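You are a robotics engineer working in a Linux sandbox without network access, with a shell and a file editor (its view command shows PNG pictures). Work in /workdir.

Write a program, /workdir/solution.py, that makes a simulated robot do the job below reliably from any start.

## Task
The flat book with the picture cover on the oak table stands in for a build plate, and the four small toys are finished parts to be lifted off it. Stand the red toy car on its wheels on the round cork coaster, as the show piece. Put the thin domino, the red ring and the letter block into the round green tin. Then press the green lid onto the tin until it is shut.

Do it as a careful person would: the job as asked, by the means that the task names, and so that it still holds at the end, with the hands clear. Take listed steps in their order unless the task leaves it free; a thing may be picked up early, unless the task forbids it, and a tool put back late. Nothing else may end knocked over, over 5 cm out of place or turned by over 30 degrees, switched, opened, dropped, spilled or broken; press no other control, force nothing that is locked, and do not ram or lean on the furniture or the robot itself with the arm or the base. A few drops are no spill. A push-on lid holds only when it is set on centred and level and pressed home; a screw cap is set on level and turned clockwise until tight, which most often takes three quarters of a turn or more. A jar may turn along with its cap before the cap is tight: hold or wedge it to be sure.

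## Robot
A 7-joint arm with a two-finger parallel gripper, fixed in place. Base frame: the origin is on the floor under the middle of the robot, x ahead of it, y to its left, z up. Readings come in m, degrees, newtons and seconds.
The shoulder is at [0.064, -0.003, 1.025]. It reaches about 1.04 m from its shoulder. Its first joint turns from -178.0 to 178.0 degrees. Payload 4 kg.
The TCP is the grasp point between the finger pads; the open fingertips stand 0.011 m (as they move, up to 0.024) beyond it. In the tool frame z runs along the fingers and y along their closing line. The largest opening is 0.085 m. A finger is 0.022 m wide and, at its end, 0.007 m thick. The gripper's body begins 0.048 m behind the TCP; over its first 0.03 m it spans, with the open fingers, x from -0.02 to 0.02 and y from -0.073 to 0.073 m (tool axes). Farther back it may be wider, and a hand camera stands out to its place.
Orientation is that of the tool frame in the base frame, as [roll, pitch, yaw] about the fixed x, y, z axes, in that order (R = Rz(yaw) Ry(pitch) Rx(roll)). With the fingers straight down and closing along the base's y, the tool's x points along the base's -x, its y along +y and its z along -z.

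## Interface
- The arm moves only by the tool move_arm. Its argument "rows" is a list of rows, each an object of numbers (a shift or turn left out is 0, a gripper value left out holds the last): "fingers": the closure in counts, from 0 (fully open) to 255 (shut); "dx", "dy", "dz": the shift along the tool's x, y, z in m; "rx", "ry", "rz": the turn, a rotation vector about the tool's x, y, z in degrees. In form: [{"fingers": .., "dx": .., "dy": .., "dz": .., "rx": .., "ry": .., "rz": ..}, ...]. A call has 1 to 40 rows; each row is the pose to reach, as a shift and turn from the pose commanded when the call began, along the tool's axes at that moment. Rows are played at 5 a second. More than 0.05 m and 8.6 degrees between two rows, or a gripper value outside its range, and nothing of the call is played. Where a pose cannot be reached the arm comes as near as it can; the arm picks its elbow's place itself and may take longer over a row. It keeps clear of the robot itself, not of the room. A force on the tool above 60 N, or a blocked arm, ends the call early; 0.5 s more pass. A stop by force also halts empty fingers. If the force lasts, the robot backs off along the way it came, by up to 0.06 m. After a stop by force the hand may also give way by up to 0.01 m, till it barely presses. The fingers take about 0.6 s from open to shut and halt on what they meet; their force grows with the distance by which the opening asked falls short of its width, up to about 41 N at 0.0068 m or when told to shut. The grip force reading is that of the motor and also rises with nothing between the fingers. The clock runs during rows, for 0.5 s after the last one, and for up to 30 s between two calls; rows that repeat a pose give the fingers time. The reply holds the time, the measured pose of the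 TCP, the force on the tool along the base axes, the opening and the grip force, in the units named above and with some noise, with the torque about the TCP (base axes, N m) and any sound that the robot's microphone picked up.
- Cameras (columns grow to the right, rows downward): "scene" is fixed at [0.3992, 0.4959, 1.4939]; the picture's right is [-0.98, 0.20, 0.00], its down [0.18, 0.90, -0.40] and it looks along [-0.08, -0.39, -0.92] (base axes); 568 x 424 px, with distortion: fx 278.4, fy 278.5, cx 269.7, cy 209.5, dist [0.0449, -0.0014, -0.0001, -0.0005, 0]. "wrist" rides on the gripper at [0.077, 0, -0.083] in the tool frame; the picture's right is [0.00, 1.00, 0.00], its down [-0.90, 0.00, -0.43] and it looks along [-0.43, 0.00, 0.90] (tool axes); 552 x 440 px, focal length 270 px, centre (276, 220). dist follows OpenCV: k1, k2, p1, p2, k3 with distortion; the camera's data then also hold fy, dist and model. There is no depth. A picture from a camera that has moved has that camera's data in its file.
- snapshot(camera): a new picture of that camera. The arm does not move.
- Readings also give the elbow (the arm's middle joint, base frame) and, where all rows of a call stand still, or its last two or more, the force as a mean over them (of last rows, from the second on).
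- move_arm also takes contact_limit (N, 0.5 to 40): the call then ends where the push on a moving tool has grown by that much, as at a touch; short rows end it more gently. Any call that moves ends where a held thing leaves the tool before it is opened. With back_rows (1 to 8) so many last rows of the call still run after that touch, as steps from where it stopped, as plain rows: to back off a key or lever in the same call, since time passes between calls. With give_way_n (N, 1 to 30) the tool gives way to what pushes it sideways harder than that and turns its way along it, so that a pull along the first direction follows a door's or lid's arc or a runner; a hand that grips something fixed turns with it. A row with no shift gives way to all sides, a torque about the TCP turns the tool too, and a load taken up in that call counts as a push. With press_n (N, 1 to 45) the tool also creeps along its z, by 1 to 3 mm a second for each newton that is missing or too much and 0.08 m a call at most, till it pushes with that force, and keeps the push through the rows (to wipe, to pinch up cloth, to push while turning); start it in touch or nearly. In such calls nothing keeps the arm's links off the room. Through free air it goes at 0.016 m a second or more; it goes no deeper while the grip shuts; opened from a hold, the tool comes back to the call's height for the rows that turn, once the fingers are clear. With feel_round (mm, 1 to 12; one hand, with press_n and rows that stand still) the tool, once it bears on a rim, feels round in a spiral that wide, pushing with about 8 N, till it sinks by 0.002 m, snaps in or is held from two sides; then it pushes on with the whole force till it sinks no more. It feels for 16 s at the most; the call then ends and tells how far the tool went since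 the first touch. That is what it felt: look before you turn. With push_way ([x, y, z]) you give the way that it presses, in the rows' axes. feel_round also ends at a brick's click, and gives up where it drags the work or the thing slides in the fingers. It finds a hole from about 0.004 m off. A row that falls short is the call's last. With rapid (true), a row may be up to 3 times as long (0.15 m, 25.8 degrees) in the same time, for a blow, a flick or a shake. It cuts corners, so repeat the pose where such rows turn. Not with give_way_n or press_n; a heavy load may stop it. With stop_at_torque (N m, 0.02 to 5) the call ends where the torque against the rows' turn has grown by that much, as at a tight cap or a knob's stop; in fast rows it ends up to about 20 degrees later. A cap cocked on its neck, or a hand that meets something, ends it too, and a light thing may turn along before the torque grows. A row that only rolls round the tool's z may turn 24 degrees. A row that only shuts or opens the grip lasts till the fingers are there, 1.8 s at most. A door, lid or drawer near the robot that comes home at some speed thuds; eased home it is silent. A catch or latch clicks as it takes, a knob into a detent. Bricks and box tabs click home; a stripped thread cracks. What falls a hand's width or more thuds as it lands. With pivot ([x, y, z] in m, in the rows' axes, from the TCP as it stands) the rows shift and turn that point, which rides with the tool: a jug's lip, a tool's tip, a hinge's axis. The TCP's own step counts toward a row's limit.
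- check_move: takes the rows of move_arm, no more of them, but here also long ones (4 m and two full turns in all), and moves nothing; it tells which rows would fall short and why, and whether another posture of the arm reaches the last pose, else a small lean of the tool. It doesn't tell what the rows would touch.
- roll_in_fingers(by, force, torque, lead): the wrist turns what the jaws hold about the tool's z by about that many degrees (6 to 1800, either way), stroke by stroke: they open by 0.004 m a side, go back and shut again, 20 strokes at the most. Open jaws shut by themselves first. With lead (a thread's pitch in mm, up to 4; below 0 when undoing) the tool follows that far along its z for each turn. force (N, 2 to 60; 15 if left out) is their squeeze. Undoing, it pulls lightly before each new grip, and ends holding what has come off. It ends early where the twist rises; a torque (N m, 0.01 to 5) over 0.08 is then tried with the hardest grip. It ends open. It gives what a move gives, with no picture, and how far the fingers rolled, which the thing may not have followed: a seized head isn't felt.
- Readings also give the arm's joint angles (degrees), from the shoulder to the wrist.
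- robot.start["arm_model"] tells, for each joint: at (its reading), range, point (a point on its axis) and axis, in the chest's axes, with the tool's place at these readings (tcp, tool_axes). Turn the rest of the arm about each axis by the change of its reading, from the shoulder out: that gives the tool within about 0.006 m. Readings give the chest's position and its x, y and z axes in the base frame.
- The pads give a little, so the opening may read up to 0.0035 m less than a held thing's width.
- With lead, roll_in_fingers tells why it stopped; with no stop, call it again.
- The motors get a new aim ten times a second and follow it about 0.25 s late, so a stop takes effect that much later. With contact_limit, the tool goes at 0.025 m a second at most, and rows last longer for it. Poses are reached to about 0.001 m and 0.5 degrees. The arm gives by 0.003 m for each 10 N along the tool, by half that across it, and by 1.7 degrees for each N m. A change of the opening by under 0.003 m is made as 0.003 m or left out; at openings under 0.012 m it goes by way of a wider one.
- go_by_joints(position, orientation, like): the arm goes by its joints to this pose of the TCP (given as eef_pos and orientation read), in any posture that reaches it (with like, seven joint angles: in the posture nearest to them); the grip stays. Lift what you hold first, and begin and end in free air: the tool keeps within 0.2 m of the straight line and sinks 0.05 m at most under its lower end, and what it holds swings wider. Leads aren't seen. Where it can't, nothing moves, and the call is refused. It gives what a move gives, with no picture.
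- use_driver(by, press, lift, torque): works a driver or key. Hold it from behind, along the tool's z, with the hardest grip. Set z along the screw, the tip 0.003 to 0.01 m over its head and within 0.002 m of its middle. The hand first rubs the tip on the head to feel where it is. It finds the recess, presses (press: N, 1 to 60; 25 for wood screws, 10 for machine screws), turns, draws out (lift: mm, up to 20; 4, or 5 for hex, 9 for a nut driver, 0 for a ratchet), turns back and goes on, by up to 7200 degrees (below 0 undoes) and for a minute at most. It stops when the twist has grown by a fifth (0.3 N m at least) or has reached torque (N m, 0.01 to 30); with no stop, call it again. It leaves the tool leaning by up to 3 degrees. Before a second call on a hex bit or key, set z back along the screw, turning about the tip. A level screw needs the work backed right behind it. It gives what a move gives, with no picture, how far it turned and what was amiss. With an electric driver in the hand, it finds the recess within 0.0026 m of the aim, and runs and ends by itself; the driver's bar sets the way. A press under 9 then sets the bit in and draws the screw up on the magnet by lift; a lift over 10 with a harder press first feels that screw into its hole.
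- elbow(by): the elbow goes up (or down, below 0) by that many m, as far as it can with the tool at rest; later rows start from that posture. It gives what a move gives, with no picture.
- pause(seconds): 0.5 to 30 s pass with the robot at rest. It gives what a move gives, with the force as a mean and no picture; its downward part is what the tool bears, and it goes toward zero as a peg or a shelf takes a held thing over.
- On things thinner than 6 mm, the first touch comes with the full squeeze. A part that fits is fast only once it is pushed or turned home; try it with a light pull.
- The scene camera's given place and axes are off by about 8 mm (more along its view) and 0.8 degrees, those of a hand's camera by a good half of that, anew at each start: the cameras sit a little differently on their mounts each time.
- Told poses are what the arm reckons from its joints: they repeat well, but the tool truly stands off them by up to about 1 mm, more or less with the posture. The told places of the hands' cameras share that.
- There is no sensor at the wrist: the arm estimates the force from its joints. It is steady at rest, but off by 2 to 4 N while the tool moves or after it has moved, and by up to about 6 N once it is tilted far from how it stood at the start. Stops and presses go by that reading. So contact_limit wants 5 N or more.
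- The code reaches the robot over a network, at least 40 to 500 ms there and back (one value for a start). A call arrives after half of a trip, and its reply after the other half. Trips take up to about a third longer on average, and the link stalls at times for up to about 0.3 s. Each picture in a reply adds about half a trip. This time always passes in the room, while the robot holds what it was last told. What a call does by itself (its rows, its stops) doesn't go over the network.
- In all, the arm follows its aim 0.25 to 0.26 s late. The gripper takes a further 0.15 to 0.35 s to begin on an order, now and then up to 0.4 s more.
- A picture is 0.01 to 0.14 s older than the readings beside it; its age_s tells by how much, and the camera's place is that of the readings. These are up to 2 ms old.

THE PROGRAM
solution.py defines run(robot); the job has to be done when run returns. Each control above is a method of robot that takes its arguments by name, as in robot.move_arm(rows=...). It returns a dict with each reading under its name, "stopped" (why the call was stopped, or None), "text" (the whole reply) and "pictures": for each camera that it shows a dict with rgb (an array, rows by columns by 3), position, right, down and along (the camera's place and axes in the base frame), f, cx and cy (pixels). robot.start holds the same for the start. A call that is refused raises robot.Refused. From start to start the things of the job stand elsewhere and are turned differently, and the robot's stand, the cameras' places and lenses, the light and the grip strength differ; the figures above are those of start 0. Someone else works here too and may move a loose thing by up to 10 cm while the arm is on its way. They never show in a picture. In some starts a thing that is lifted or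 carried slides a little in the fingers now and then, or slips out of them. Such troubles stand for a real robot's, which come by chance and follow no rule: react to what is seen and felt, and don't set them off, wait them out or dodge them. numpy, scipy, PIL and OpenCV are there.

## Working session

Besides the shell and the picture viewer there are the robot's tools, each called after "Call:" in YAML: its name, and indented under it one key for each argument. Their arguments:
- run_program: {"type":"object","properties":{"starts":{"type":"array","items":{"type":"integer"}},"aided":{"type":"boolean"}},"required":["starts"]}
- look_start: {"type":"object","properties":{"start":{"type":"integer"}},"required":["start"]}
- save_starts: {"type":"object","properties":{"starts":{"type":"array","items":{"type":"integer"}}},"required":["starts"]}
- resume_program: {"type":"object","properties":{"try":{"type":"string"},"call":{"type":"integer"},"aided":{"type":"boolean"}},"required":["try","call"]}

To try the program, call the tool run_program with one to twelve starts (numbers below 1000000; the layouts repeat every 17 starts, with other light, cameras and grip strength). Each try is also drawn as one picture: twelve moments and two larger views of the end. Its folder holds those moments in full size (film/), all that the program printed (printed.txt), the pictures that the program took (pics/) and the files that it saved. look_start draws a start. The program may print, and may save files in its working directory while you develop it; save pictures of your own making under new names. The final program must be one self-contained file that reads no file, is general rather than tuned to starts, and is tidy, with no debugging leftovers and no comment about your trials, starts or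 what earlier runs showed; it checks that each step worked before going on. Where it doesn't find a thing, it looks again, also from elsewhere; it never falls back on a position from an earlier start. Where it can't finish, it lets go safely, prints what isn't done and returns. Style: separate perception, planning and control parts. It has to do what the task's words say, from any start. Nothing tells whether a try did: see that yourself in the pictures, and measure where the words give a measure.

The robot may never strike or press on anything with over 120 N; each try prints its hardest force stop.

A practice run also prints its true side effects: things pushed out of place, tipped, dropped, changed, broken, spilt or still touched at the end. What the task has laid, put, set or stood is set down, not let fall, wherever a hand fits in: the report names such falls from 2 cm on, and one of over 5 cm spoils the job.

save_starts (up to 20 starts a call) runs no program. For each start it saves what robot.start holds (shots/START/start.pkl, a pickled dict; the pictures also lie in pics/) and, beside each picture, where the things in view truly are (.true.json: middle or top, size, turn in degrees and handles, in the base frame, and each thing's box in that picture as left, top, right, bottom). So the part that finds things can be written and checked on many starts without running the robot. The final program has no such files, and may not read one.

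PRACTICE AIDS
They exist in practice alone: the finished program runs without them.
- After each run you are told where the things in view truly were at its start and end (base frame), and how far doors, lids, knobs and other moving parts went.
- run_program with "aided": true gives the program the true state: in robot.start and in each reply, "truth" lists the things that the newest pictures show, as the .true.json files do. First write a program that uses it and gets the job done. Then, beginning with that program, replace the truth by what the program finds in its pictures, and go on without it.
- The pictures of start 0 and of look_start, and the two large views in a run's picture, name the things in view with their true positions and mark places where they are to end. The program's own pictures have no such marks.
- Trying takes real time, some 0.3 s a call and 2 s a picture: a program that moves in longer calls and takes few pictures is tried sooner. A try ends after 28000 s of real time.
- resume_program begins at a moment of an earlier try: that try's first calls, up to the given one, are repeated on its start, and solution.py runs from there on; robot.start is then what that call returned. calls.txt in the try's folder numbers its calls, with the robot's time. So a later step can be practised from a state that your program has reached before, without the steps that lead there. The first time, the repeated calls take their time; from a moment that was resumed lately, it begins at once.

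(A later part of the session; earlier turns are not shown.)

View /workdir/dev/ms0.png

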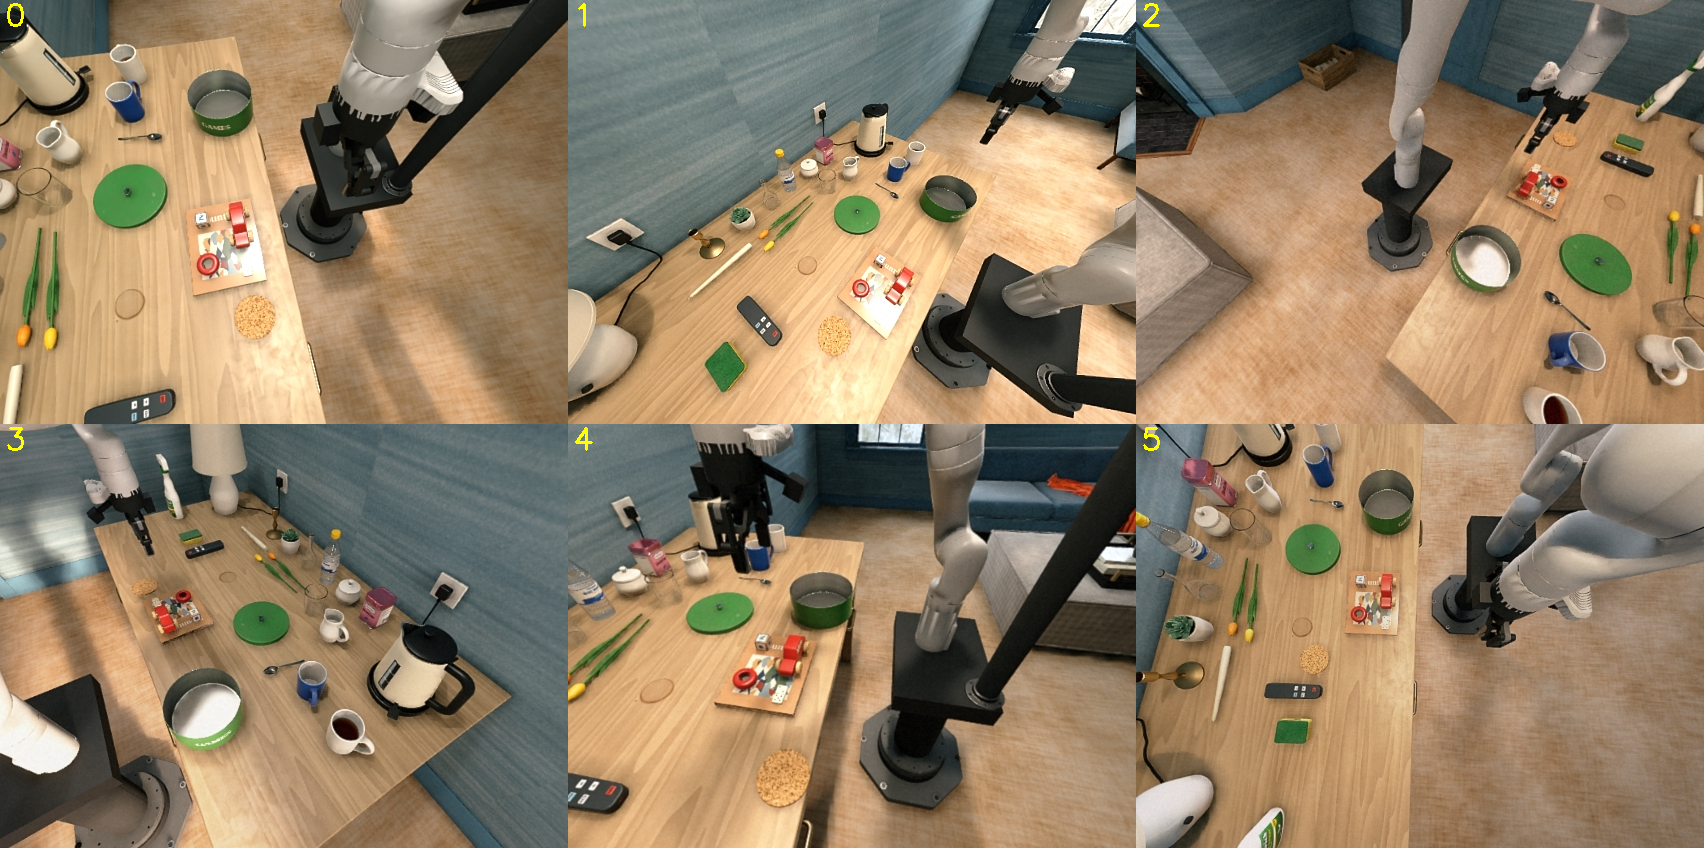

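View /workdir/dev/ms1.png

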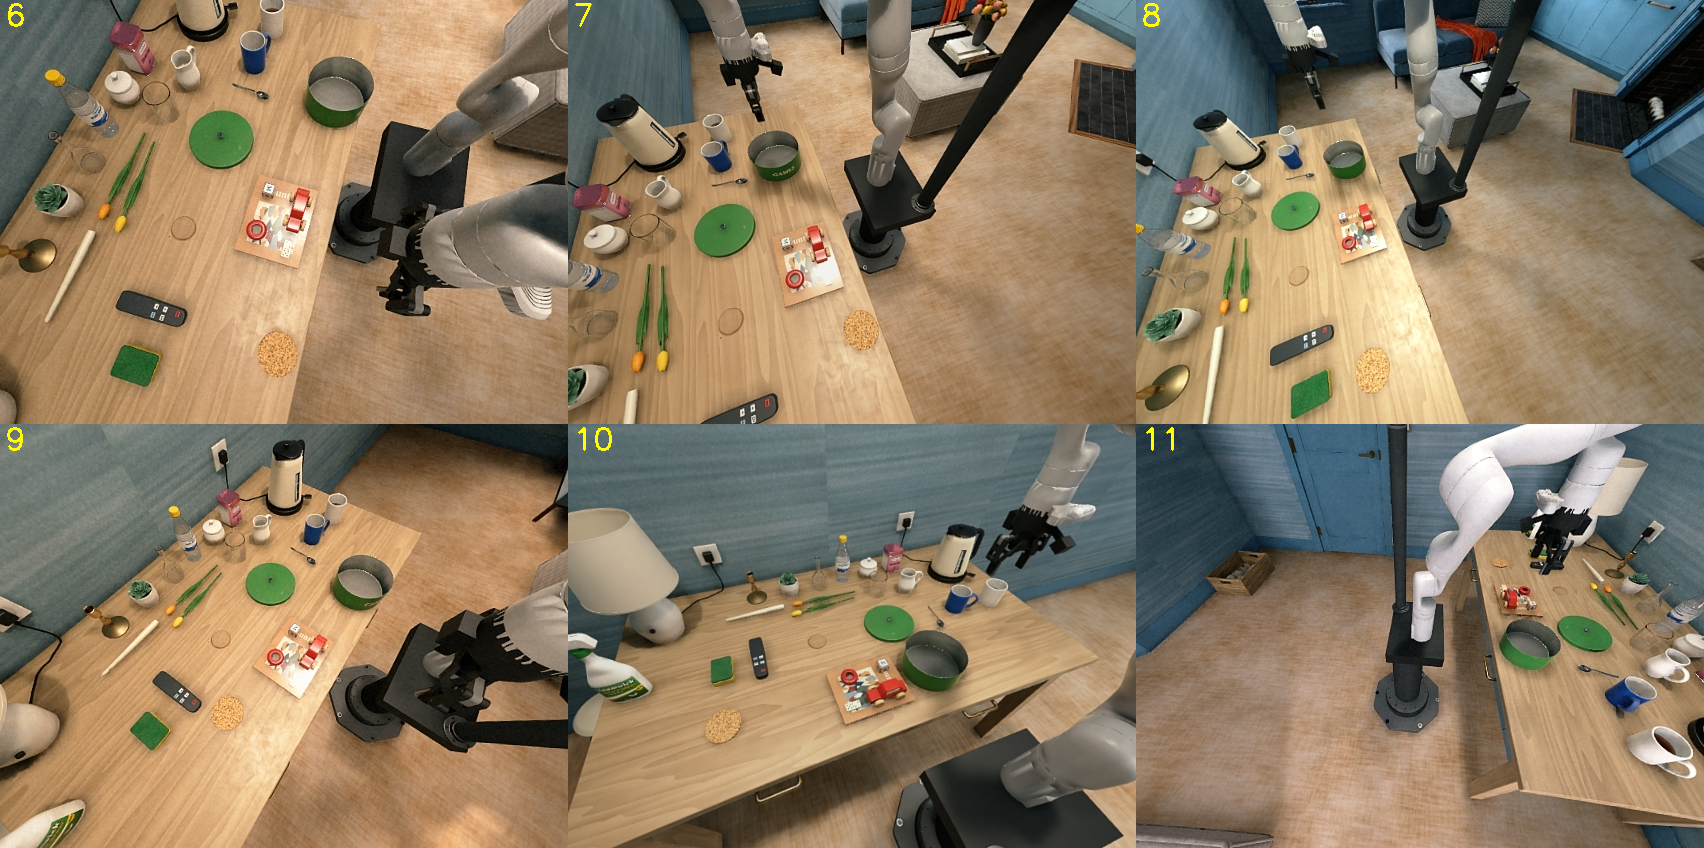

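View /workdir/dev/ms2.png

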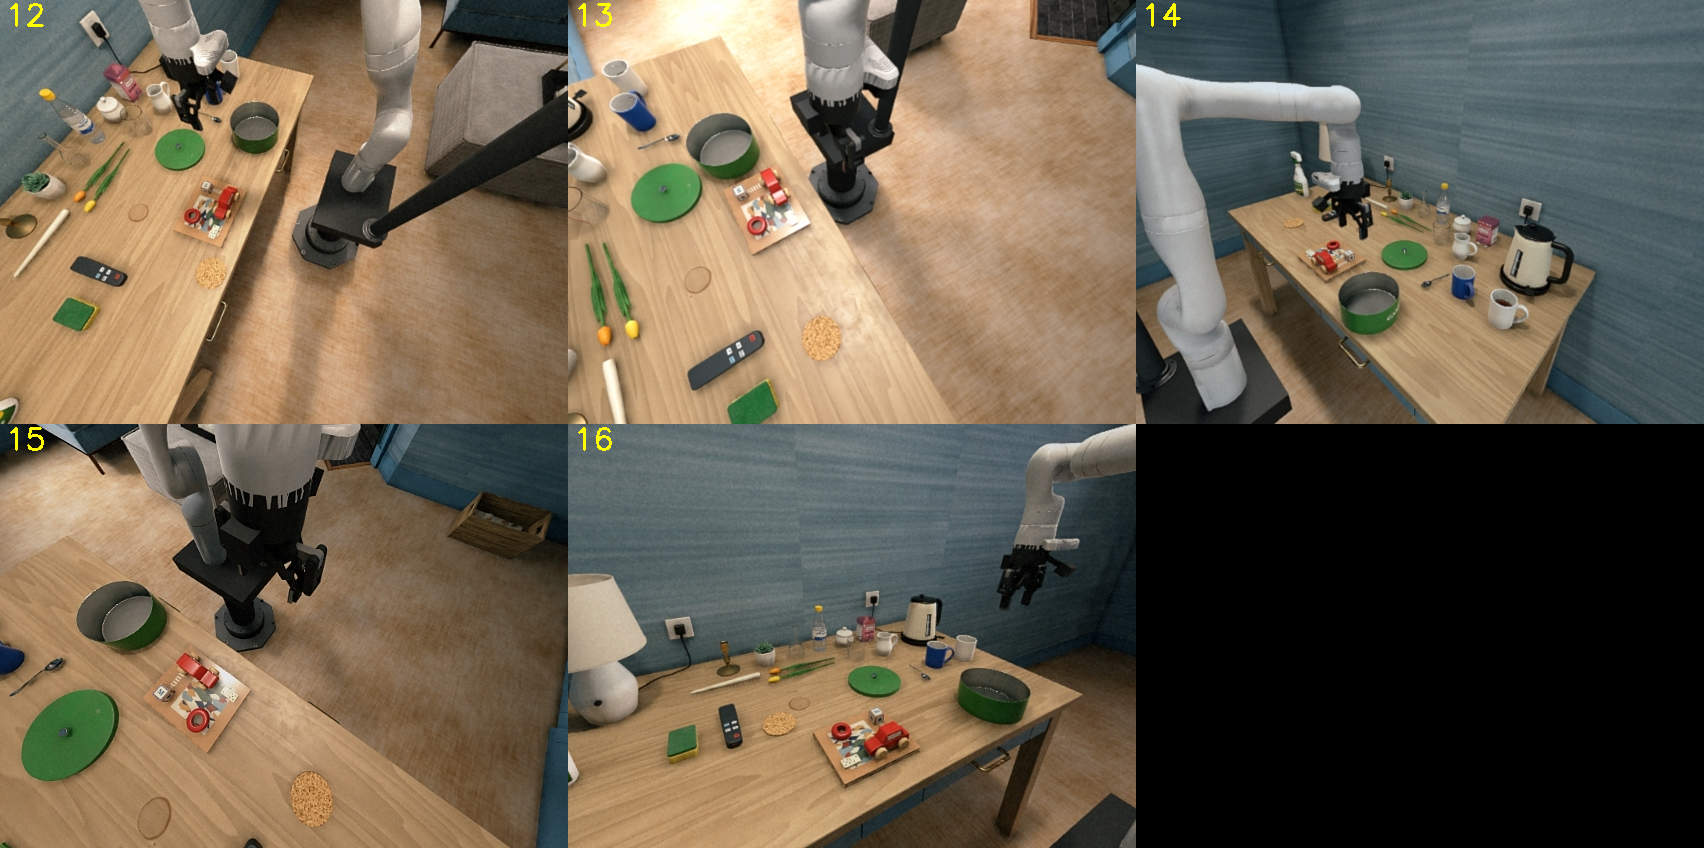

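View /workdir/dev/mw0.png

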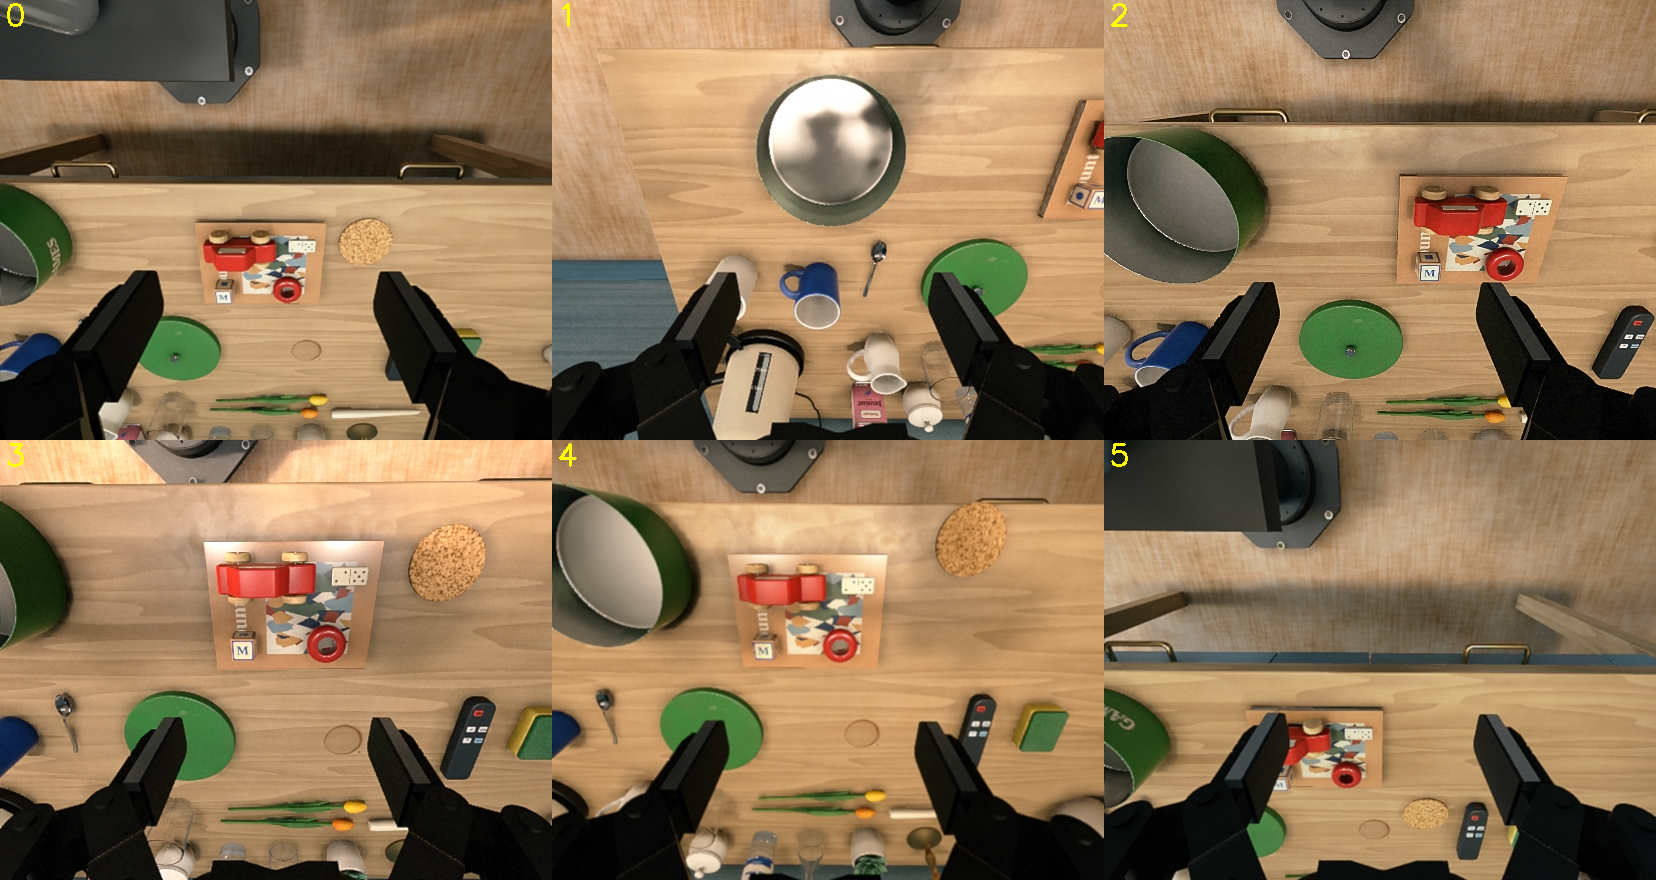

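```bash
cd /workdir; cat > dev/lib0.py <<'E'
import numpy as np, pickle, time
from scipy.spatial.transform import Rotation as Rot
def tool_rot(heading, lean=0.0):
    h=np.radians(heading)
    x=np.array([np.cos(h),np.sin(h),0]); z=np.array([0,0,-1.0]); y=np.cross(z,x)
    return np.column_stack([x,y,z])@Rot.from_euler('y',lean,degrees=True).as_matrix()
class Arm:
    def __init__(s,robot):
        s.r=robot; s.last=robot.start; s.sync(); s.log=[]
    def sync(s):
        s.p=np.array(s.last['eef_pos']); s.R=Rot.from_euler('xyz',s.last['orientation'],degrees=True).as_matrix()
    def go(s,p,R=None,fingers=None,step=0.04,hold=1,**kw):
        R=s.R if R is None else R
        d=s.R.T@(np.array(p)-s.p); rv=Rot.from_matrix(s.R.T@R).as_rotvec(degrees=True)
        n=max(1,int(np.ceil(max(np.linalg.norm(d)/step,np.linalg.norm(rv)/8))))
        rows=[]
        for i in list(range(1,n+1))+[n]*hold:
            t=i/n; row=dict(zip(('dx','dy','dz','rx','ry','rz'),map(float,np.r_[d*t,rv*t])))
            if fingers is not None: row['fingers']=fingers
            rows.append(row)
        t0=time.time()
        s.last=s.r.move_arm(rows=rows,**kw)
        s.p=np.array(p,float); s.R=R
        if s.last['stopped']: s.sync()
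        print('go',np.round(p,4),'->',s.last['text'].replace('\n',' | '),list(s.last.get('pictures',{})),round(time.time()-t0,1))
        s.log.append(s.last)
        return s.last
    def joints(s,p,R,like=None):
        kw={} if like is None else dict(like=like)
        s.last=s.r.go_by_joints(position=list(map(float,p)),orientation=list(map(float,Rot.from_matrix(R).as_euler('xyz',degrees=True))),**kw)
        s.p=np.array(p,float); s.R=R
        print('joints',np.round(p,4),'->',s.last['text'].replace('\n',' | '))
    def snap(s,c='wrist'):
        r=s.r.snapshot(camera=c); s.log.append(r); print('snap',r['text'].replace('\n',' | '),list(r)); return r
E
cat dev/lib0.py > solution.py; cat >> solution.py <<'E'
def run(robot):
    a=Arm(robot)
    a.joints([0.45,0.15,1.05],tool_rot(0,15),like=[-15,20,0,90,0,70,0])
    a.snap()
    a.go([0.48,0.26,0.95],tool_rot(0,25))
    a.go([0.48,0.26,0.88],tool_rot(0,25))
    a.go([0.43,0.225,0.89],tool_rot(90,35))
    a.go([0.43,0.335,0.86],tool_rot(90,0))
    a.go([0.43,0.335,0.86],tool_rot(90,0),fingers=128,hold=3)
    a.go([0.43,0.335,0.86],tool_rot(90,0),fingers=255,hold=3)
    a.go([0.43,0.455,0.87],tool_rot(45,25),fingers=0)
    a.go([0.6,0.06,0.95],tool_rot(0,25))
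    a.go([0.70,0.06,0.85],tool_rot(0,25))
    a.go([0.60,0.06,0.84],tool_rot(0,70))
    a.go([0.60,0.06,0.95],tool_rot(0,25))
    a.go([0.417,-0.192,0.95],tool_rot(0,25))
    a.go([0.417,-0.192,0.90],tool_rot(0,0))
    a.snap('scene')
    pickle.dump(a.log,open('explore0.pkl','wb'))
E
```

```text
(no output)
```

Call:
run_program:
  starts: [0]
  aided: true

```text
start 0: the program ran to its end; ended at 41 s after 16 calls; force stops 0; side effects: none; picture: runs/002_start0/film.png
truly, at the start (base frame, m): toy car middle [0.43, 0.225, 0.811], turned 90.0 degrees; coaster middle [0.432, 0.455, 0.763], turned 23.0 degrees; red ring middle [0.525, 0.31, 0.786], turned 90.0 degrees; games tin middle [0.417, -0.192, 0.802], turned 161.0 degrees; letter block middle [0.525, 0.19, 0.792], turned 90.0 degrees; domino middle [0.43, 0.335, 0.779], turned 90.0 degrees; front axle of the toy car middle [0.43, 0.261, 0.791], turned to -0.0 degrees (shut 0.0, open 360.0); rear axle of the toy car middle [0.43, 0.189, 0.791], turned to -0.0 degrees (shut 0.0, open 360.0); book middle [0.48, 0.26, 0.767], turned 90.0 degrees
truly, at the end (base frame, m): toy car middle [0.43, 0.225, 0.811], turned 90.0 degrees; coaster middle [0.432, 0.455, 0.763], turned 23.0 degrees; red ring middle [0.525, 0.31, 0.786], turned 90.0 degrees; games tin middle [0.417, -0.192, 0.802], turned 161.0 degrees; letter block middle [0.525, 0.19, 0.792], turned 90.0 degrees; domino middle [0.43, 0.335, 0.779], turned 90.0 degrees; right table drawer middle [0.51, -0.1, 0.65], slid to 0.0 (shut 0.0, open 0.33); teaspoon middle [0.69, -0.14, 0.767], turned 170.0 degrees; mug middle [0.7, -0.26, 0.807], turned -120.0 degrees; mug middle [0.7, -0.42, 0.807], turned -70.0 degrees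; rear axle of the toy car middle [0.43, 0.189, 0.791], turned to -0.0 degrees (shut 0.0, open 360.0); lid middle [0.72, 0.06, 0.777], turned 90.0 degrees
truly, parts that move: front axle of the toy car turns from 0 (shut) to 360 (open) degrees: -0 at the start, -0 to -0 on the way, -0 at the end; rear axle of the toy car turns from 0 (shut) to 360 (open) degrees: -0 at the start, -0 to -0 on the way, -0 at the end; remote power key slides from 0 (shut) to 2 (open) mm: -0 at the start, -0 to -0 on the way, -0 at the end; remote louder key slides from 0 (shut) to 2 (open) mm: -0 at the start, -0 to -0 on the way, -0 at the end; remote quieter key slides from 0 (shut) to 2 (open) mm: -0 at the start, -0 to -0 on the way, -0 at the end; remote channel key slides from 0 (shut) to 2 (open) mm: -0 at the start, -0 to -0 on the way, -0 at the end; remote mute key slides from 0 (shut) to 2 (open) mm: -0 at the start, -0 to -0 on the way, -0 at the end; left table drawer slides from 0 (shut) to 330 (open) mm: 0 at the start, 0 to 0 on the way, 0 at the end
0], [0.0001, 1.0, 0.0], [0.0, 0.0, 1.0]] [] 8.0
go [0.7  0.06 0.85] -> clock: 28.9 | eef_pos: [0.6997, 0.0601, 0.8493] | orientation: [-180.0, -25.1, -0.1] | force: [-0.9, 0.0, 1.4] | wrist_torque: [-0.07, -0.14, 0.15] | width: 0.0847 | finger_force: 0.1 | joint angles: [-9.8, 45.1, -27.8, 89.8, 47.0, 30.6, -43.8] | elbow: [0.351, -0.0571, 1.324] | joints allow a turn about the tool's z of: [220.0, -230.0] | chest position: [-0.0, 0.0002, 1.0248] | chest axes: [[1.0, 0.0, 0.0], [0.0, 1.0, 0.0], [0.0, 0.0, 1.0]] [] 5.5
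go [0.6  0.06 0.84] -> clock: 32.4 | eef_pos: [0.5997, 0.0603, 0.8404] | orientation: [-180.0, -69.9, 0.2] | force: [1.7, 0.5, 2.9] | wrist_torque: [-0.05, 0.25, 0.36] | width: 0.0847 | finger_force: 0.0 | joint angles: [50.0, 73.0, 50.2, 141.8, -4.1, -80.5, -53.5] | elbow: [0.325, 0.3051, 1.1429] | joints allow a turn about the tool's z of: [290.0, -300.0] | chest position: [-0.0, 0.0002, 1.0248] | chest axes: [[1.0, 0.0, 0.0], [0.0, 1.0, 0.0], [0.0, 0.0, 1.0]] [] 8.4
go [0.6  0.06 0.95] -> clock: 36.0 | eef_pos: [0.5999, 0.0598, 0.9496] | orientation: [-179.9, -25.2, 0.0] | force: [2.2, -0.5, 1.2] | wrist_torque: [-0.18, 0.37, 0.25] | width: 0.0847 | finger_force: 0.0 | joint angles: [-17.5, 26.7, -36.1, 103.0, 37.5, 34.8, -39.6] | elbow: [0.235, -0.0619, 1.4021] | joints allow a turn about the tool's z of: [220.0, -240.0] | chest position: [-0.0, 0.0002, 1.0248] | chest axes: [[1.0, 0.0, 0.0], [0.0, 1.0, 0.0], [0.0, 0.0, 1.0]] [] 7.7
go [ 0.417 -0.192  0.95 ] -> clock: 38.6 | eef_pos: [0.4166, -0.1921, 0.9502] | orientation: [-179.9, -25.0, 0.0] | force: [0.0, 0.8, 1.6] | wrist_torque: [-0.39, 0.18, 0.15] | width: 0.0847 | finger_force: 0.0 | joint angles: [-94.9, 21.5, -68.5, 121.8, 14.7, 28.8, 20.1] | elbow: [0.0381, -0.147, 1.4191] | joints allow a turn about the tool's z of: [240.0, -210.0] | chest position: [-0.0, 0.0002, 1.0248] | chest axes: [[1.0, -0.0001, 0.0], [0.0001, 1.0, 0.0], [0.0, 0.0, 1.0]] [] 4.3
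go [ 0.417 -0.192  0.9  ] -> clock: 40.4 | eef_pos: [0.4169, -0.1921, 0.9] | orientation: [-180.0, 0.2, 0.0] | force: [0.3, 0.0, 1.9] | wrist_torque: [-0.18, 0.13, 0.09] | width: 0.0847 | finger_force: 0.0 | joint angles: [-60.2, 30.9, -46.1, 105.7, 26.9, 55.0, 2.2] | elbow: [0.159, -0.188, 1.3882] | joints allow a turn about the tool's z of: [270.0, -210.0] | chest position: [-0.0, 0.0002, 1.0248] | chest axes: [[1.0, 0.0, 0.0], [0.0, 1.0, 0.0], [0.0, 0.0, 1.0]] [] 2.9
snap taken ['stopped', 'text', 'taken', 'truth', 'pictures']
```

```bash
cd /workdir; ls -R runs/002_start0 | head -50; cut -c1-420 runs/002_start0/printed.txt; cat runs/002_start0/calls.txt | cut -c1-200
```

```text
runs/002_start0:
calls.txt
explore0.pkl
film
film.png
pics
printed.txt
solution.py

runs/002_start0/film:
00_0s.png
01_9s.png
02_9s.png
03_15s.png
04_22s.png
05_27s.png
06_27s.png
07_32s.png
08_39s.png
09_41s.png
10_41s.png
11_41s.png

runs/002_start0/pics:
000_scene.json
000_scene.png
000_wrist.json
000_wrist.png
003_wrist.json
003_wrist.png
022_scene.json
022_scene.png
joints [0.45 0.15 1.05] -> clock: 8.6 | eef_pos: [0.4501, 0.1502, 1.0497] | orientation: [179.8, -14.8, 0.2] | force: [0.0, 0.5, 1.1] | wrist_torque: [-0.5, 0.23, 0.22] | width: 0.0851 | finger_force: 0.1 | joint angles: [18.4, 6.5, -8.2, 100.9, 8.8, 59.6, -29.9] | elbow: [0.1059, 0.01, 1.4429] | chest position: [-0.0, 0.0002, 1.0248] | chest axes: [[1.0, 0.0, 0.0], [0.0, 1.0, 0.0], [0.0, 0.0, 1.0]]
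snap taken ['stopped', 'text', 'taken', 'truth', 'pictures']
go [0.48 0.26 0.95] -> clock: 10.8 | eef_pos: [0.4801, 0.2601, 0.9501] | orientation: [180.0, -24.6, 0.2] | force: [2.0, -0.7, 0.5] | wrist_torque: [-0.11, 0.23, 0.26] | width: 0.0851 | finger_force: 0.0 | joint angles: [34.5, 19.9, -9.2, 107.5, 32.4, 38.6, -65.7] | elbow: [0.18, 0.0759, 1.4211] | joints allow a turn about the tool's z of: [200.0, -270.0] | chest position: [-0.0, 0.0002, 1.0248] | chest axes: [[1.0, 
go [0.48 0.26 0.88] -> clock: 12.1 | eef_pos: [0.4801, 0.2603, 0.8798] | orientation: [179.9, -25.0, 0.1] | force: [1.6, -0.4, 2.1] | wrist_torque: [-0.18, 0.25, 0.12] | width: 0.0851 | finger_force: 0.1 | joint angles: [40.2, 26.6, -2.2, 113.5, 41.6, 26.9, -77.3] | elbow: [0.2068, 0.117, 1.4011] | joints allow a turn about the tool's z of: [200.0, -280.0] | chest position: [-0.0, 0.0002, 1.0248] | chest axes: [[1.0,
go [0.43  0.225 0.89 ] -> clock: 15.5 | eef_pos: [0.4294, 0.2252, 0.8905] | orientation: [179.7, -35.2, 89.9] | force: [1.4, 0.4, 1.6] | wrist_torque: [-0.37, -0.1, 0.08] | width: 0.0851 | finger_force: 0.0 | joint angles: [-39.3, 61.2, -83.5, 116.4, 50.1, 39.6, 27.4] | elbow: [0.3358, -0.2399, 1.233] | joints allow a turn about the tool's z of: [300.0, -170.0] | chest position: [-0.0, 0.0002, 1.0248] | chest axes: [
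go [0.43  0.335 0.86 ] -> clock: 17.4 | eef_pos: [0.4297, 0.335, 0.8601] | orientation: [179.9, 0.0, 90.0] | force: [0.4, -2.0, 1.1] | wrist_torque: [0.06, -0.03, 0.18] | width: 0.0851 | finger_force: 0.1 | joint angles: [9.3, 52.8, -61.7, 90.0, 49.3, 67.8, 8.7] | elbow: [0.3891, 0.045, 1.2841] | joints allow a turn about the tool's z of: [270.0, -180.0] | chest position: [-0.0, 0.0002, 1.0248] | chest axes: [[1.0, 0
go [0.43  0.335 0.86 ] -> clock: 19.6 | eef_pos: [0.4298, 0.335, 0.8603] | orientation: [179.8, -0.1, 90.0] | force: [0.4, -2.0, 1.2] | mean force: [0.4, -1.97, 1.23] | wrist_torque: [0.06, -0.01, 0.19] | width: 0.0426 | finger_force: 0.0 | joint angles: [9.2, 52.7, -61.7, 90.0, 49.3, 67.7, 8.7] | elbow: [0.3891, 0.045, 1.2841] | joints allow a turn about the tool's z of: [270.0, -180.0] | chest position: [-0.0, 0.00
go [0.43  0.335 0.86 ] -> clock: 21.5 | eef_pos: [0.4298, 0.335, 0.8603] | orientation: [179.8, -0.1, 90.0] | force: [0.5, -2.0, 1.2] | mean force: [0.41, -1.97, 1.23] | wrist_torque: [0.07, -0.01, 0.18] | width: 0.0 | finger_force: 32.9 | joint angles: [9.2, 52.7, -61.7, 90.0, 49.3, 67.7, 8.7] | elbow: [0.3891, 0.045, 1.2841] | joints allow a turn about the tool's z of: [270.0, -180.0] | chest position: [-0.0, 0.000
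go [0.43  0.455 0.87 ] -> clock: 23.9 | eef_pos: [0.4304, 0.4552, 0.8703] | orientation: [-179.9, -24.7, 44.9] | force: [0.6, -0.4, 0.7] | wrist_torque: [-0.13, 0.04, 0.19] | width: 0.0847 | finger_force: 0.1 | joint angles: [28.2, 40.3, -37.9, 99.8, 56.9, 32.7, -54.5] | elbow: [0.3, 0.121, 1.3481] | joints allow a turn about the tool's z of: [220.0, -240.0] | chest position: [-0.0, 0.0002, 1.0248] | chest axes: [[1.
go [0.6  0.06 0.95] -> clock: 27.2 | eef_pos: [0.6002, 0.0596, 0.9502] | orientation: [-179.9, -25.1, -0.1] | force: [2.4, 0.5, 0.2] | wrist_torque: [-0.24, 0.34, 0.22] | width: 0.0847 | finger_force: 0.2 | joint angles: [-17.8, 26.8, -36.6, 102.8, 37.7, 35.3, -39.8] | elbow: [0.236, -0.0629, 1.4018] | joints allow a turn about the tool's z of: [220.0, -240.0] | chest position: [-0.0, 0.0002, 1.0248] | chest axes: [[
go [0.7  0.06 0.85] -> clock: 28.9 | eef_pos: [0.6997, 0.0601, 0.8493] | orientation: [-180.0, -25.1, -0.1] | force: [-0.9, 0.0, 1.4] | wrist_torque: [-0.07, -0.14, 0.15] | width: 0.0847 | finger_force: 0.1 | joint angles: [-9.8, 45.1, -27.8, 89.8, 47.0, 30.6, -43.8] | elbow: [0.351, -0.0571, 1.324] | joints allow a turn about the tool's z of: [220.0, -230.0] | chest position: [-0.0, 0.0002, 1.0248] | chest axes: [[1
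go [0.6  0.06 0.84] -> clock: 32.4 | eef_pos: [0.5997, 0.0603, 0.8404] | orientation: [-180.0, -69.9, 0.2] | force: [1.7, 0.5, 2.9] | wrist_torque: [-0.05, 0.25, 0.36] | width: 0.0847 | finger_force: 0.0 | joint angles: [50.0, 73.0, 50.2, 141.8, -4.1, -80.5, -53.5] | elbow: [0.325, 0.3051, 1.1429] | joints allow a turn about the tool's z of: [290.0, -300.0] | chest position: [-0.0, 0.0002, 1.0248] | chest axes: [[1.0
go [0.6  0.06 0.95] -> clock: 36.0 | eef_pos: [0.5999, 0.0598, 0.9496] | orientation: [-179.9, -25.2, 0.0] | force: [2.2, -0.5, 1.2] | wrist_torque: [-0.18, 0.37, 0.25] | width: 0.0847 | finger_force: 0.0 | joint angles: [-17.5, 26.7, -36.1, 103.0, 37.5, 34.8, -39.6] | elbow: [0.235, -0.0619, 1.4021] | joints allow a turn about the tool's z of: [220.0, -240.0] | chest position: [-0.0, 0.0002, 1.0248] | chest axes: [[
go [ 0.417 -0.192  0.95 ] -> clock: 38.6 | eef_pos: [0.4166, -0.1921, 0.9502] | orientation: [-179.9, -25.0, 0.0] | force: [0.0, 0.8, 1.6] | wrist_torque: [-0.39, 0.18, 0.15] | width: 0.0847 | finger_force: 0.0 | joint angles: [-94.9, 21.5, -68.5, 121.8, 14.7, 28.8, 20.1] | elbow: [0.0381, -0.147, 1.4191] | joints allow a turn about the tool's z of: [240.0, -210.0] | chest position: [-0.0, 0.0002, 1.0248] | chest axe
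go [ 0.417 -0.192  0.9  ] -> clock: 40.4 | eef_pos: [0.4169, -0.1921, 0.9] | orientation: [-180.0, 0.2, 0.0] | force: [0.3, 0.0, 1.9] | wrist_torque: [-0.18, 0.13, 0.09] | width: 0.0847 | finger_force: 0.0 | joint angles: [-60.2, 30.9, -46.1, 105.7, 26.9, 55.0, 2.2] | elbow: [0.159, -0.188, 1.3882] | joints allow a turn about the tool's z of: [270.0, -210.0] | chest position: [-0.0, 0.0002, 1.0248] | chest axes: [[1.
snap taken ['stopped', 'text', 'taken', 'truth', 'pictures']
1 8.6 s go_by_joints
2 8.9 s snapshot
3 10.8 s move_arm
4 12.1 s move_arm
5 15.5 s move_arm
6 17.4 s move_arm
7 19.6 s move_arm
8 21.5 s move_arm
9 23.9 s move_arm
10 27.2 s move_arm
11 28.9 s move_arm
12 32.4 s move_arm
13 36.0 s move_arm
14 38.6 s move_arm
15 40.4 s move_arm
16 40.6 s snapshot
```

View /workdir/runs/002_start0/film.png

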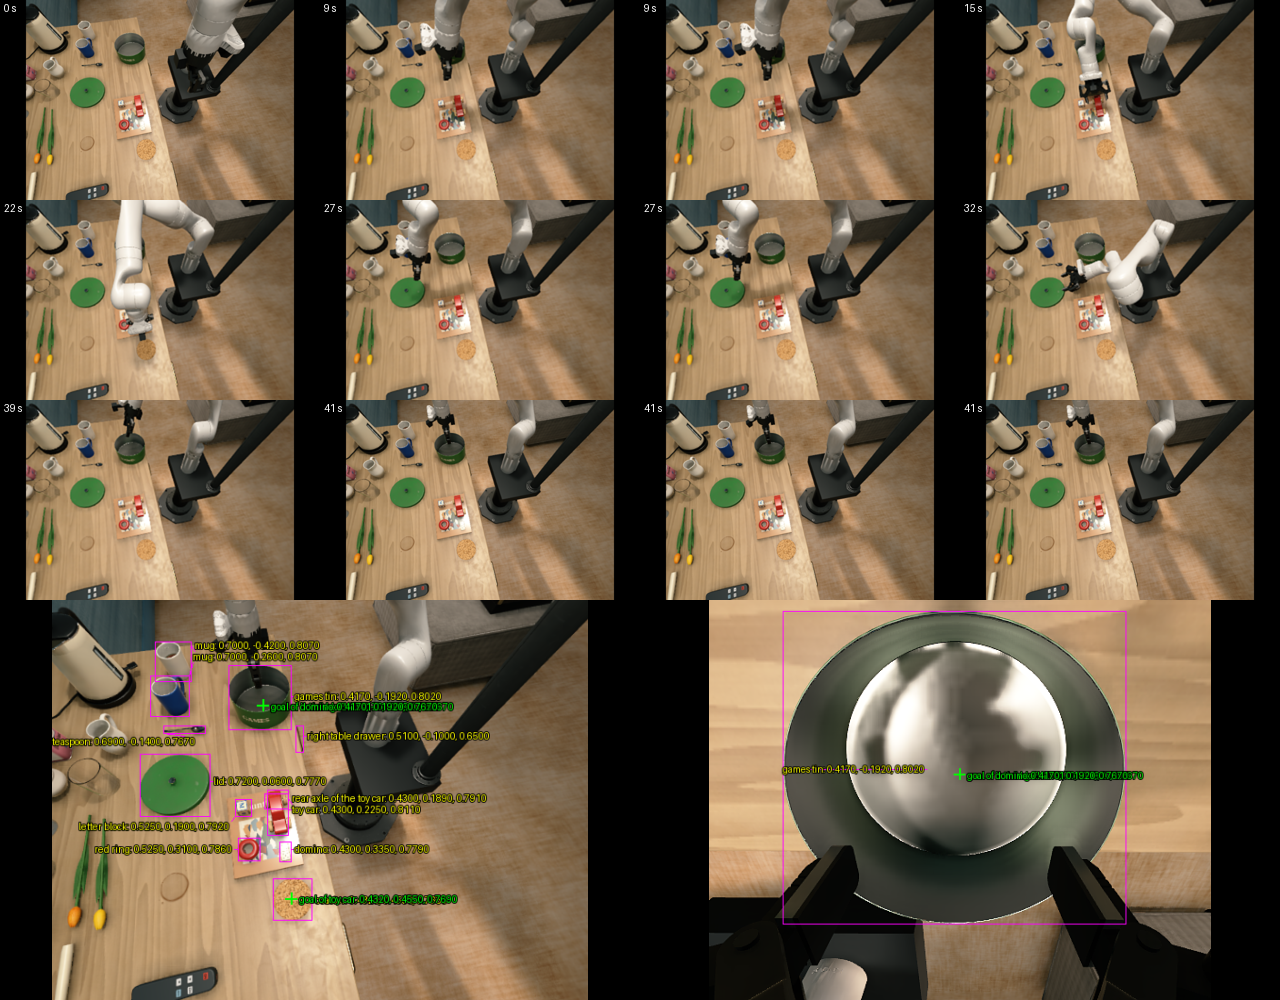

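```bash
cd /workdir; python3 - <<'E'
s=open('dev/lib0.py').read()
s=s.replace("""        print('go',np.round(p,4),'->',s.last['text'].replace('\\n',' | '),list(s.last.get('pictures',{})),round(time.time()-t0,1))
        s.log.append(s.last)
""","""        L=s.last; print('go',np.round(p,4),L['eef_pos'],L['orientation'],L['force'],L['width'],L['finger_force'],L['stopped'])
""").replace("""s.log.append(r); print('snap',r['text'].replace('\\n',' | '),list(r)); return r""","""s.log.append(dict(r,state=s.last)); return r""")
open('dev/lib0.py','w').write(s)
E
cat dev/lib0.py > solution.py; cat >> solution.py <<'E'
def run(robot):
    a=Arm(robot)
    a.joints([0.45,0.15,1.05],tool_rot(0,15),like=[-15,20,0,90,0,70,0])
    a.snap()
    a.go([0.48,0.26,0.95],tool_rot(0,25));a.snap()
    a.go([0.48,0.26,0.86],tool_rot(0,25));a.snap()
    a.go([0.43,0.225,0.88],tool_rot(90,35));a.snap()
    a.go([0.43,0.335,0.86],tool_rot(90,0));a.snap()
    a.go([0.43,0.335,0.86],tool_rot(90,0),fingers=255,hold=3);a.snap()
    a.go([0.43,0.455,0.87],tool_rot(45,25),fingers=0);a.snap()
    a.go([0.6,0.06,0.95],tool_rot(0,25))
    a.go([0.72,0.06,0.85],tool_rot(0,25));a.snap()
    a.go([0.66,0.06,0.81],tool_rot(0,55));a.snap()
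    a.go([0.60,0.06,0.95],tool_rot(0,25))
    a.go([0.417,-0.192,0.95],tool_rot(0,25));a.snap()
    a.go([0.417,-0.192,0.90],tool_rot(0,0));a.snap()
    a.go([0.45,0.1,0.95],tool_rot(0,0))
    a.go([0.47,0.225,0.85],tool_rot(0,-15));a.snap()
    pickle.dump(a.log,open('explore0.pkl','wb'))
E
```

```text
(no output)
```

Call:
run_program:
  starts: [0]
  aided: true

```text
start 0: the program ran to its end; ended at 47 s after 27 calls; force stops 0; side effects: none; picture: runs/003_start0/film.png
truly, at the start (base frame, m): toy car middle [0.43, 0.225, 0.811], turned 90.0 degrees; coaster middle [0.432, 0.455, 0.763], turned 23.0 degrees; red ring middle [0.525, 0.31, 0.786], turned 90.0 degrees; games tin middle [0.417, -0.192, 0.802], turned 161.0 degrees; letter block middle [0.525, 0.19, 0.792], turned 90.0 degrees; domino middle [0.43, 0.335, 0.779], turned 90.0 degrees; front axle of the toy car middle [0.43, 0.261, 0.791], turned to -0.0 degrees (shut 0.0, open 360.0); rear axle of the toy car middle [0.43, 0.189, 0.791], turned to -0.0 degrees (shut 0.0, open 360.0); book middle [0.48, 0.26, 0.767], turned 90.0 degrees
truly, at the end (base frame, m): toy car middle [0.43, 0.225, 0.811], turned 90.0 degrees; coaster middle [0.432, 0.455, 0.763], turned 23.0 degrees; red ring middle [0.525, 0.31, 0.786], turned 90.0 degrees; games tin middle [0.417, -0.192, 0.802], turned 161.0 degrees; letter block middle [0.525, 0.19, 0.792], turned 90.0 degrees; domino middle [0.43, 0.335, 0.779], turned 90.0 degrees; rear axle of the toy car middle [0.43, 0.189, 0.791], turned to -0.0 degrees (shut 0.0, open 360.0); front axle of the toy car middle [0.43, 0.261, 0.791], turned to -0.0 degrees (shut 0.0, open 360.0); book middle [0.48, 0.26, 0.767], turned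 90.0 degrees; lid middle [0.72, 0.06, 0.777], turned 90.0 degrees; right table drawer middle [0.51, -0.1, 0.65], slid to 0.0 (shut 0.0, open 0.33); remote power key middle [0.65, 0.572, 0.784], slid to -0.0 (shut 0.0, open 0.002); remote louder key middle [0.684, 0.57, 0.784], slid to -0.0 (shut 0.0, open 0.002); teaspoon middle [0.69, -0.14, 0.767], turned 170.0 degrees; remote quieter key middle [0.708, 0.57, 0.784], slid to -0.0 (shut 0.0, open 0.002); left table drawer middle [0.51, 0.6, 0.65], slid to 0.0 (shut 0.0, open 0.33)
truly, parts that move: front axle of the toy car turns from 0 (shut) to 360 (open) degrees: -0 at the start, -0 to -0 on the way, -0 at the end; rear axle of the toy car turns from 0 (shut) to 360 (open) degrees: -0 at the start, -0 to -0 on the way, -0 at the end; remote power key slides from 0 (shut) to 2 (open) mm: -0 at the start, -0 to -0 on the way, -0 at the end; remote louder key slides from 0 (shut) to 2 (open) mm: -0 at the start, -0 to -0 on the way, -0 at the end; remote quieter key slides from 0 (shut) to 2 (open) mm: -0 at the start, -0 to -0 on the way, -0 at the end; remote channel key slides from 0 (shut) to 2 (open) mm: -0 at the start, -0 to -0 on the way, -0 at the end; remote mute key slides from 0 (shut) to 2 (open) mm: -0 at the start, -0 to -0 on the way, -0 at the end; left table drawer slides from 0 (shut) to 330 (open) mm: 0 at the start, 0 to 0 on the way, 0 at the end
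joints [0.45 0.15 1.05] -> clock: 8.5 | eef_pos: [0.4497, 0.1502, 1.0504] | orientation: [-180.0, -14.9, 0.1] | force: [0.0, 0.6, 0.6] | wrist_torque: [-0.4, 0.12, 0.22] | width: 0.0851 | finger_force: 0.1 | joint angles: [17.4, 6.4, -9.3, 101.0, 8.9, 59.5, -30.0] | elbow: [0.1049, 0.008, 1.4429] | chest position: [-0.0, 0.0002, 1.0248] | chest axes: [[1.0, 0.0, 0.0], [0.0, 1.0, 0.0], [0.0, 0.0, 1.0]]
go [0.48 0.26 0.95] [0.48, 0.2601, 0.9498] [179.9, -24.7, -0.1] [1.9, -0.9, 0.5] 0.0851 0.0 None
go [0.48 0.26 0.86] [0.4801, 0.2601, 0.8599] [179.9, -24.7, -0.1] [0.3, 0.7, 1.3] 0.0851 0.0 None
go [0.43  0.225 0.88 ] [0.4297, 0.2246, 0.88] [179.9, -35.4, 89.9] [1.2, 1.0, 1.7] 0.0851 0.1 None
go [0.43  0.335 0.86 ] [0.4299, 0.3352, 0.8604] [179.8, 0.0, 89.9] [1.5, 0.1, 1.5] 0.0851 0.0 None
go [0.43  0.335 0.86 ] [0.4299, 0.3348, 0.8604] [179.8, 0.0, 89.9] [1.1, -0.2, 1.6] 0.0 33.1 None
go [0.43  0.455 0.87 ] [0.4292, 0.4553, 0.8698] [179.9, -25.0, 45.1] [-0.5, -0.8, 1.2] 0.0847 0.0 None
go [0.6  0.06 0.95] [0.5999, 0.0596, 0.9501] [-180.0, -24.9, -0.1] [1.0, 0.9, 1.8] 0.0847 0.1 None
go [0.72 0.06 0.85] [0.72, 0.0601, 0.8497] [-180.0, -24.9, 0.0] [0.4, -0.2, 1.5] 0.0847 0.0 None
go [0.66 0.06 0.81] [0.6603, 0.06, 0.8107] [-179.8, -55.0, -0.4] [2.4, 1.3, 0.8] 0.0847 0.1 None
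go [0.6  0.06 0.95] [0.6003, 0.0596, 0.9501] [-180.0, -25.1, -0.2] [1.6, -0.4, 1.8] 0.0847 0.1 None
go [ 0.417 -0.192  0.95 ] [0.4162, -0.1919, 0.9501] [-180.0, -25.1, -0.2] [2.2, 1.3, 0.8] 0.0847 0.1 None
go [ 0.417 -0.192  0.9  ] [0.4166, -0.192, 0.8998] [-179.9, 0.2, -0.1] [0.5, -1.8, 1.7] 0.0847 0.1 None
go [0.45 0.1  0.95] [0.4502, 0.0997, 0.9499] [180.0, 0.1, -0.1] [0.2, 0.4, 0.3] 0.0847 0.0 None
go [0.47  0.225 0.85 ] [0.4703, 0.2252, 0.8498] [179.7, 14.9, 0.0] [1.6, 0.7, 0.0] 0.0847 0.1 None
```

```bash
cd /workdir; cat > dev/sheet.py <<'E'
import sys,cv2,numpy as np
def sheet(ims,out,cols=3,scale=1.0):
    ims=[cv2.resize(np.ascontiguousarray(i),None,fx=scale,fy=scale,interpolation=cv2.INTER_AREA if scale<1 else cv2.INTER_CUBIC) for i in ims]
    h=max(i.shape[0] for i in ims); w=max(i.shape[1] for i in ims)
    rows=(len(ims)+cols-1)//cols
    m=np.zeros((rows*h,cols*w,3),np.uint8)
    for k,i in enumerate(ims):
        if i.ndim==2: i=np.dstack([i]*3)
        m[k//cols*h:k//cols*h+i.shape[0],k%cols*w:k%cols*w+i.shape[1]]=i
    cv2.imwrite(out,m[...,::-1])
E
python3 - <<'E'
import pickle,sys; sys.path.insert(0,'dev')
from sheet import sheet
L=pickle.load(open('runs/003_start0/explore0.pkl','rb'))
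sheet([l['pictures']['wrist']['rgb'] for l in L],'dev/v.png',3)
print({k:v for k,v in L[1]['pictures']['wrist'].items() if k!='rgb'})
E
```

```text
{'position': array([0.5153, 0.26  , 1.0566]), 'right': array([-0.0025, -1.    ,  0.0022]), 'down': array([-0.9999,  0.0025,  0.0122]), 'along': array([-0.0122, -0.0021, -0.9999]), 'f': 269.6, 'cx': 276.0, 'cy': 220.0, 'age_s': 0.094}
```

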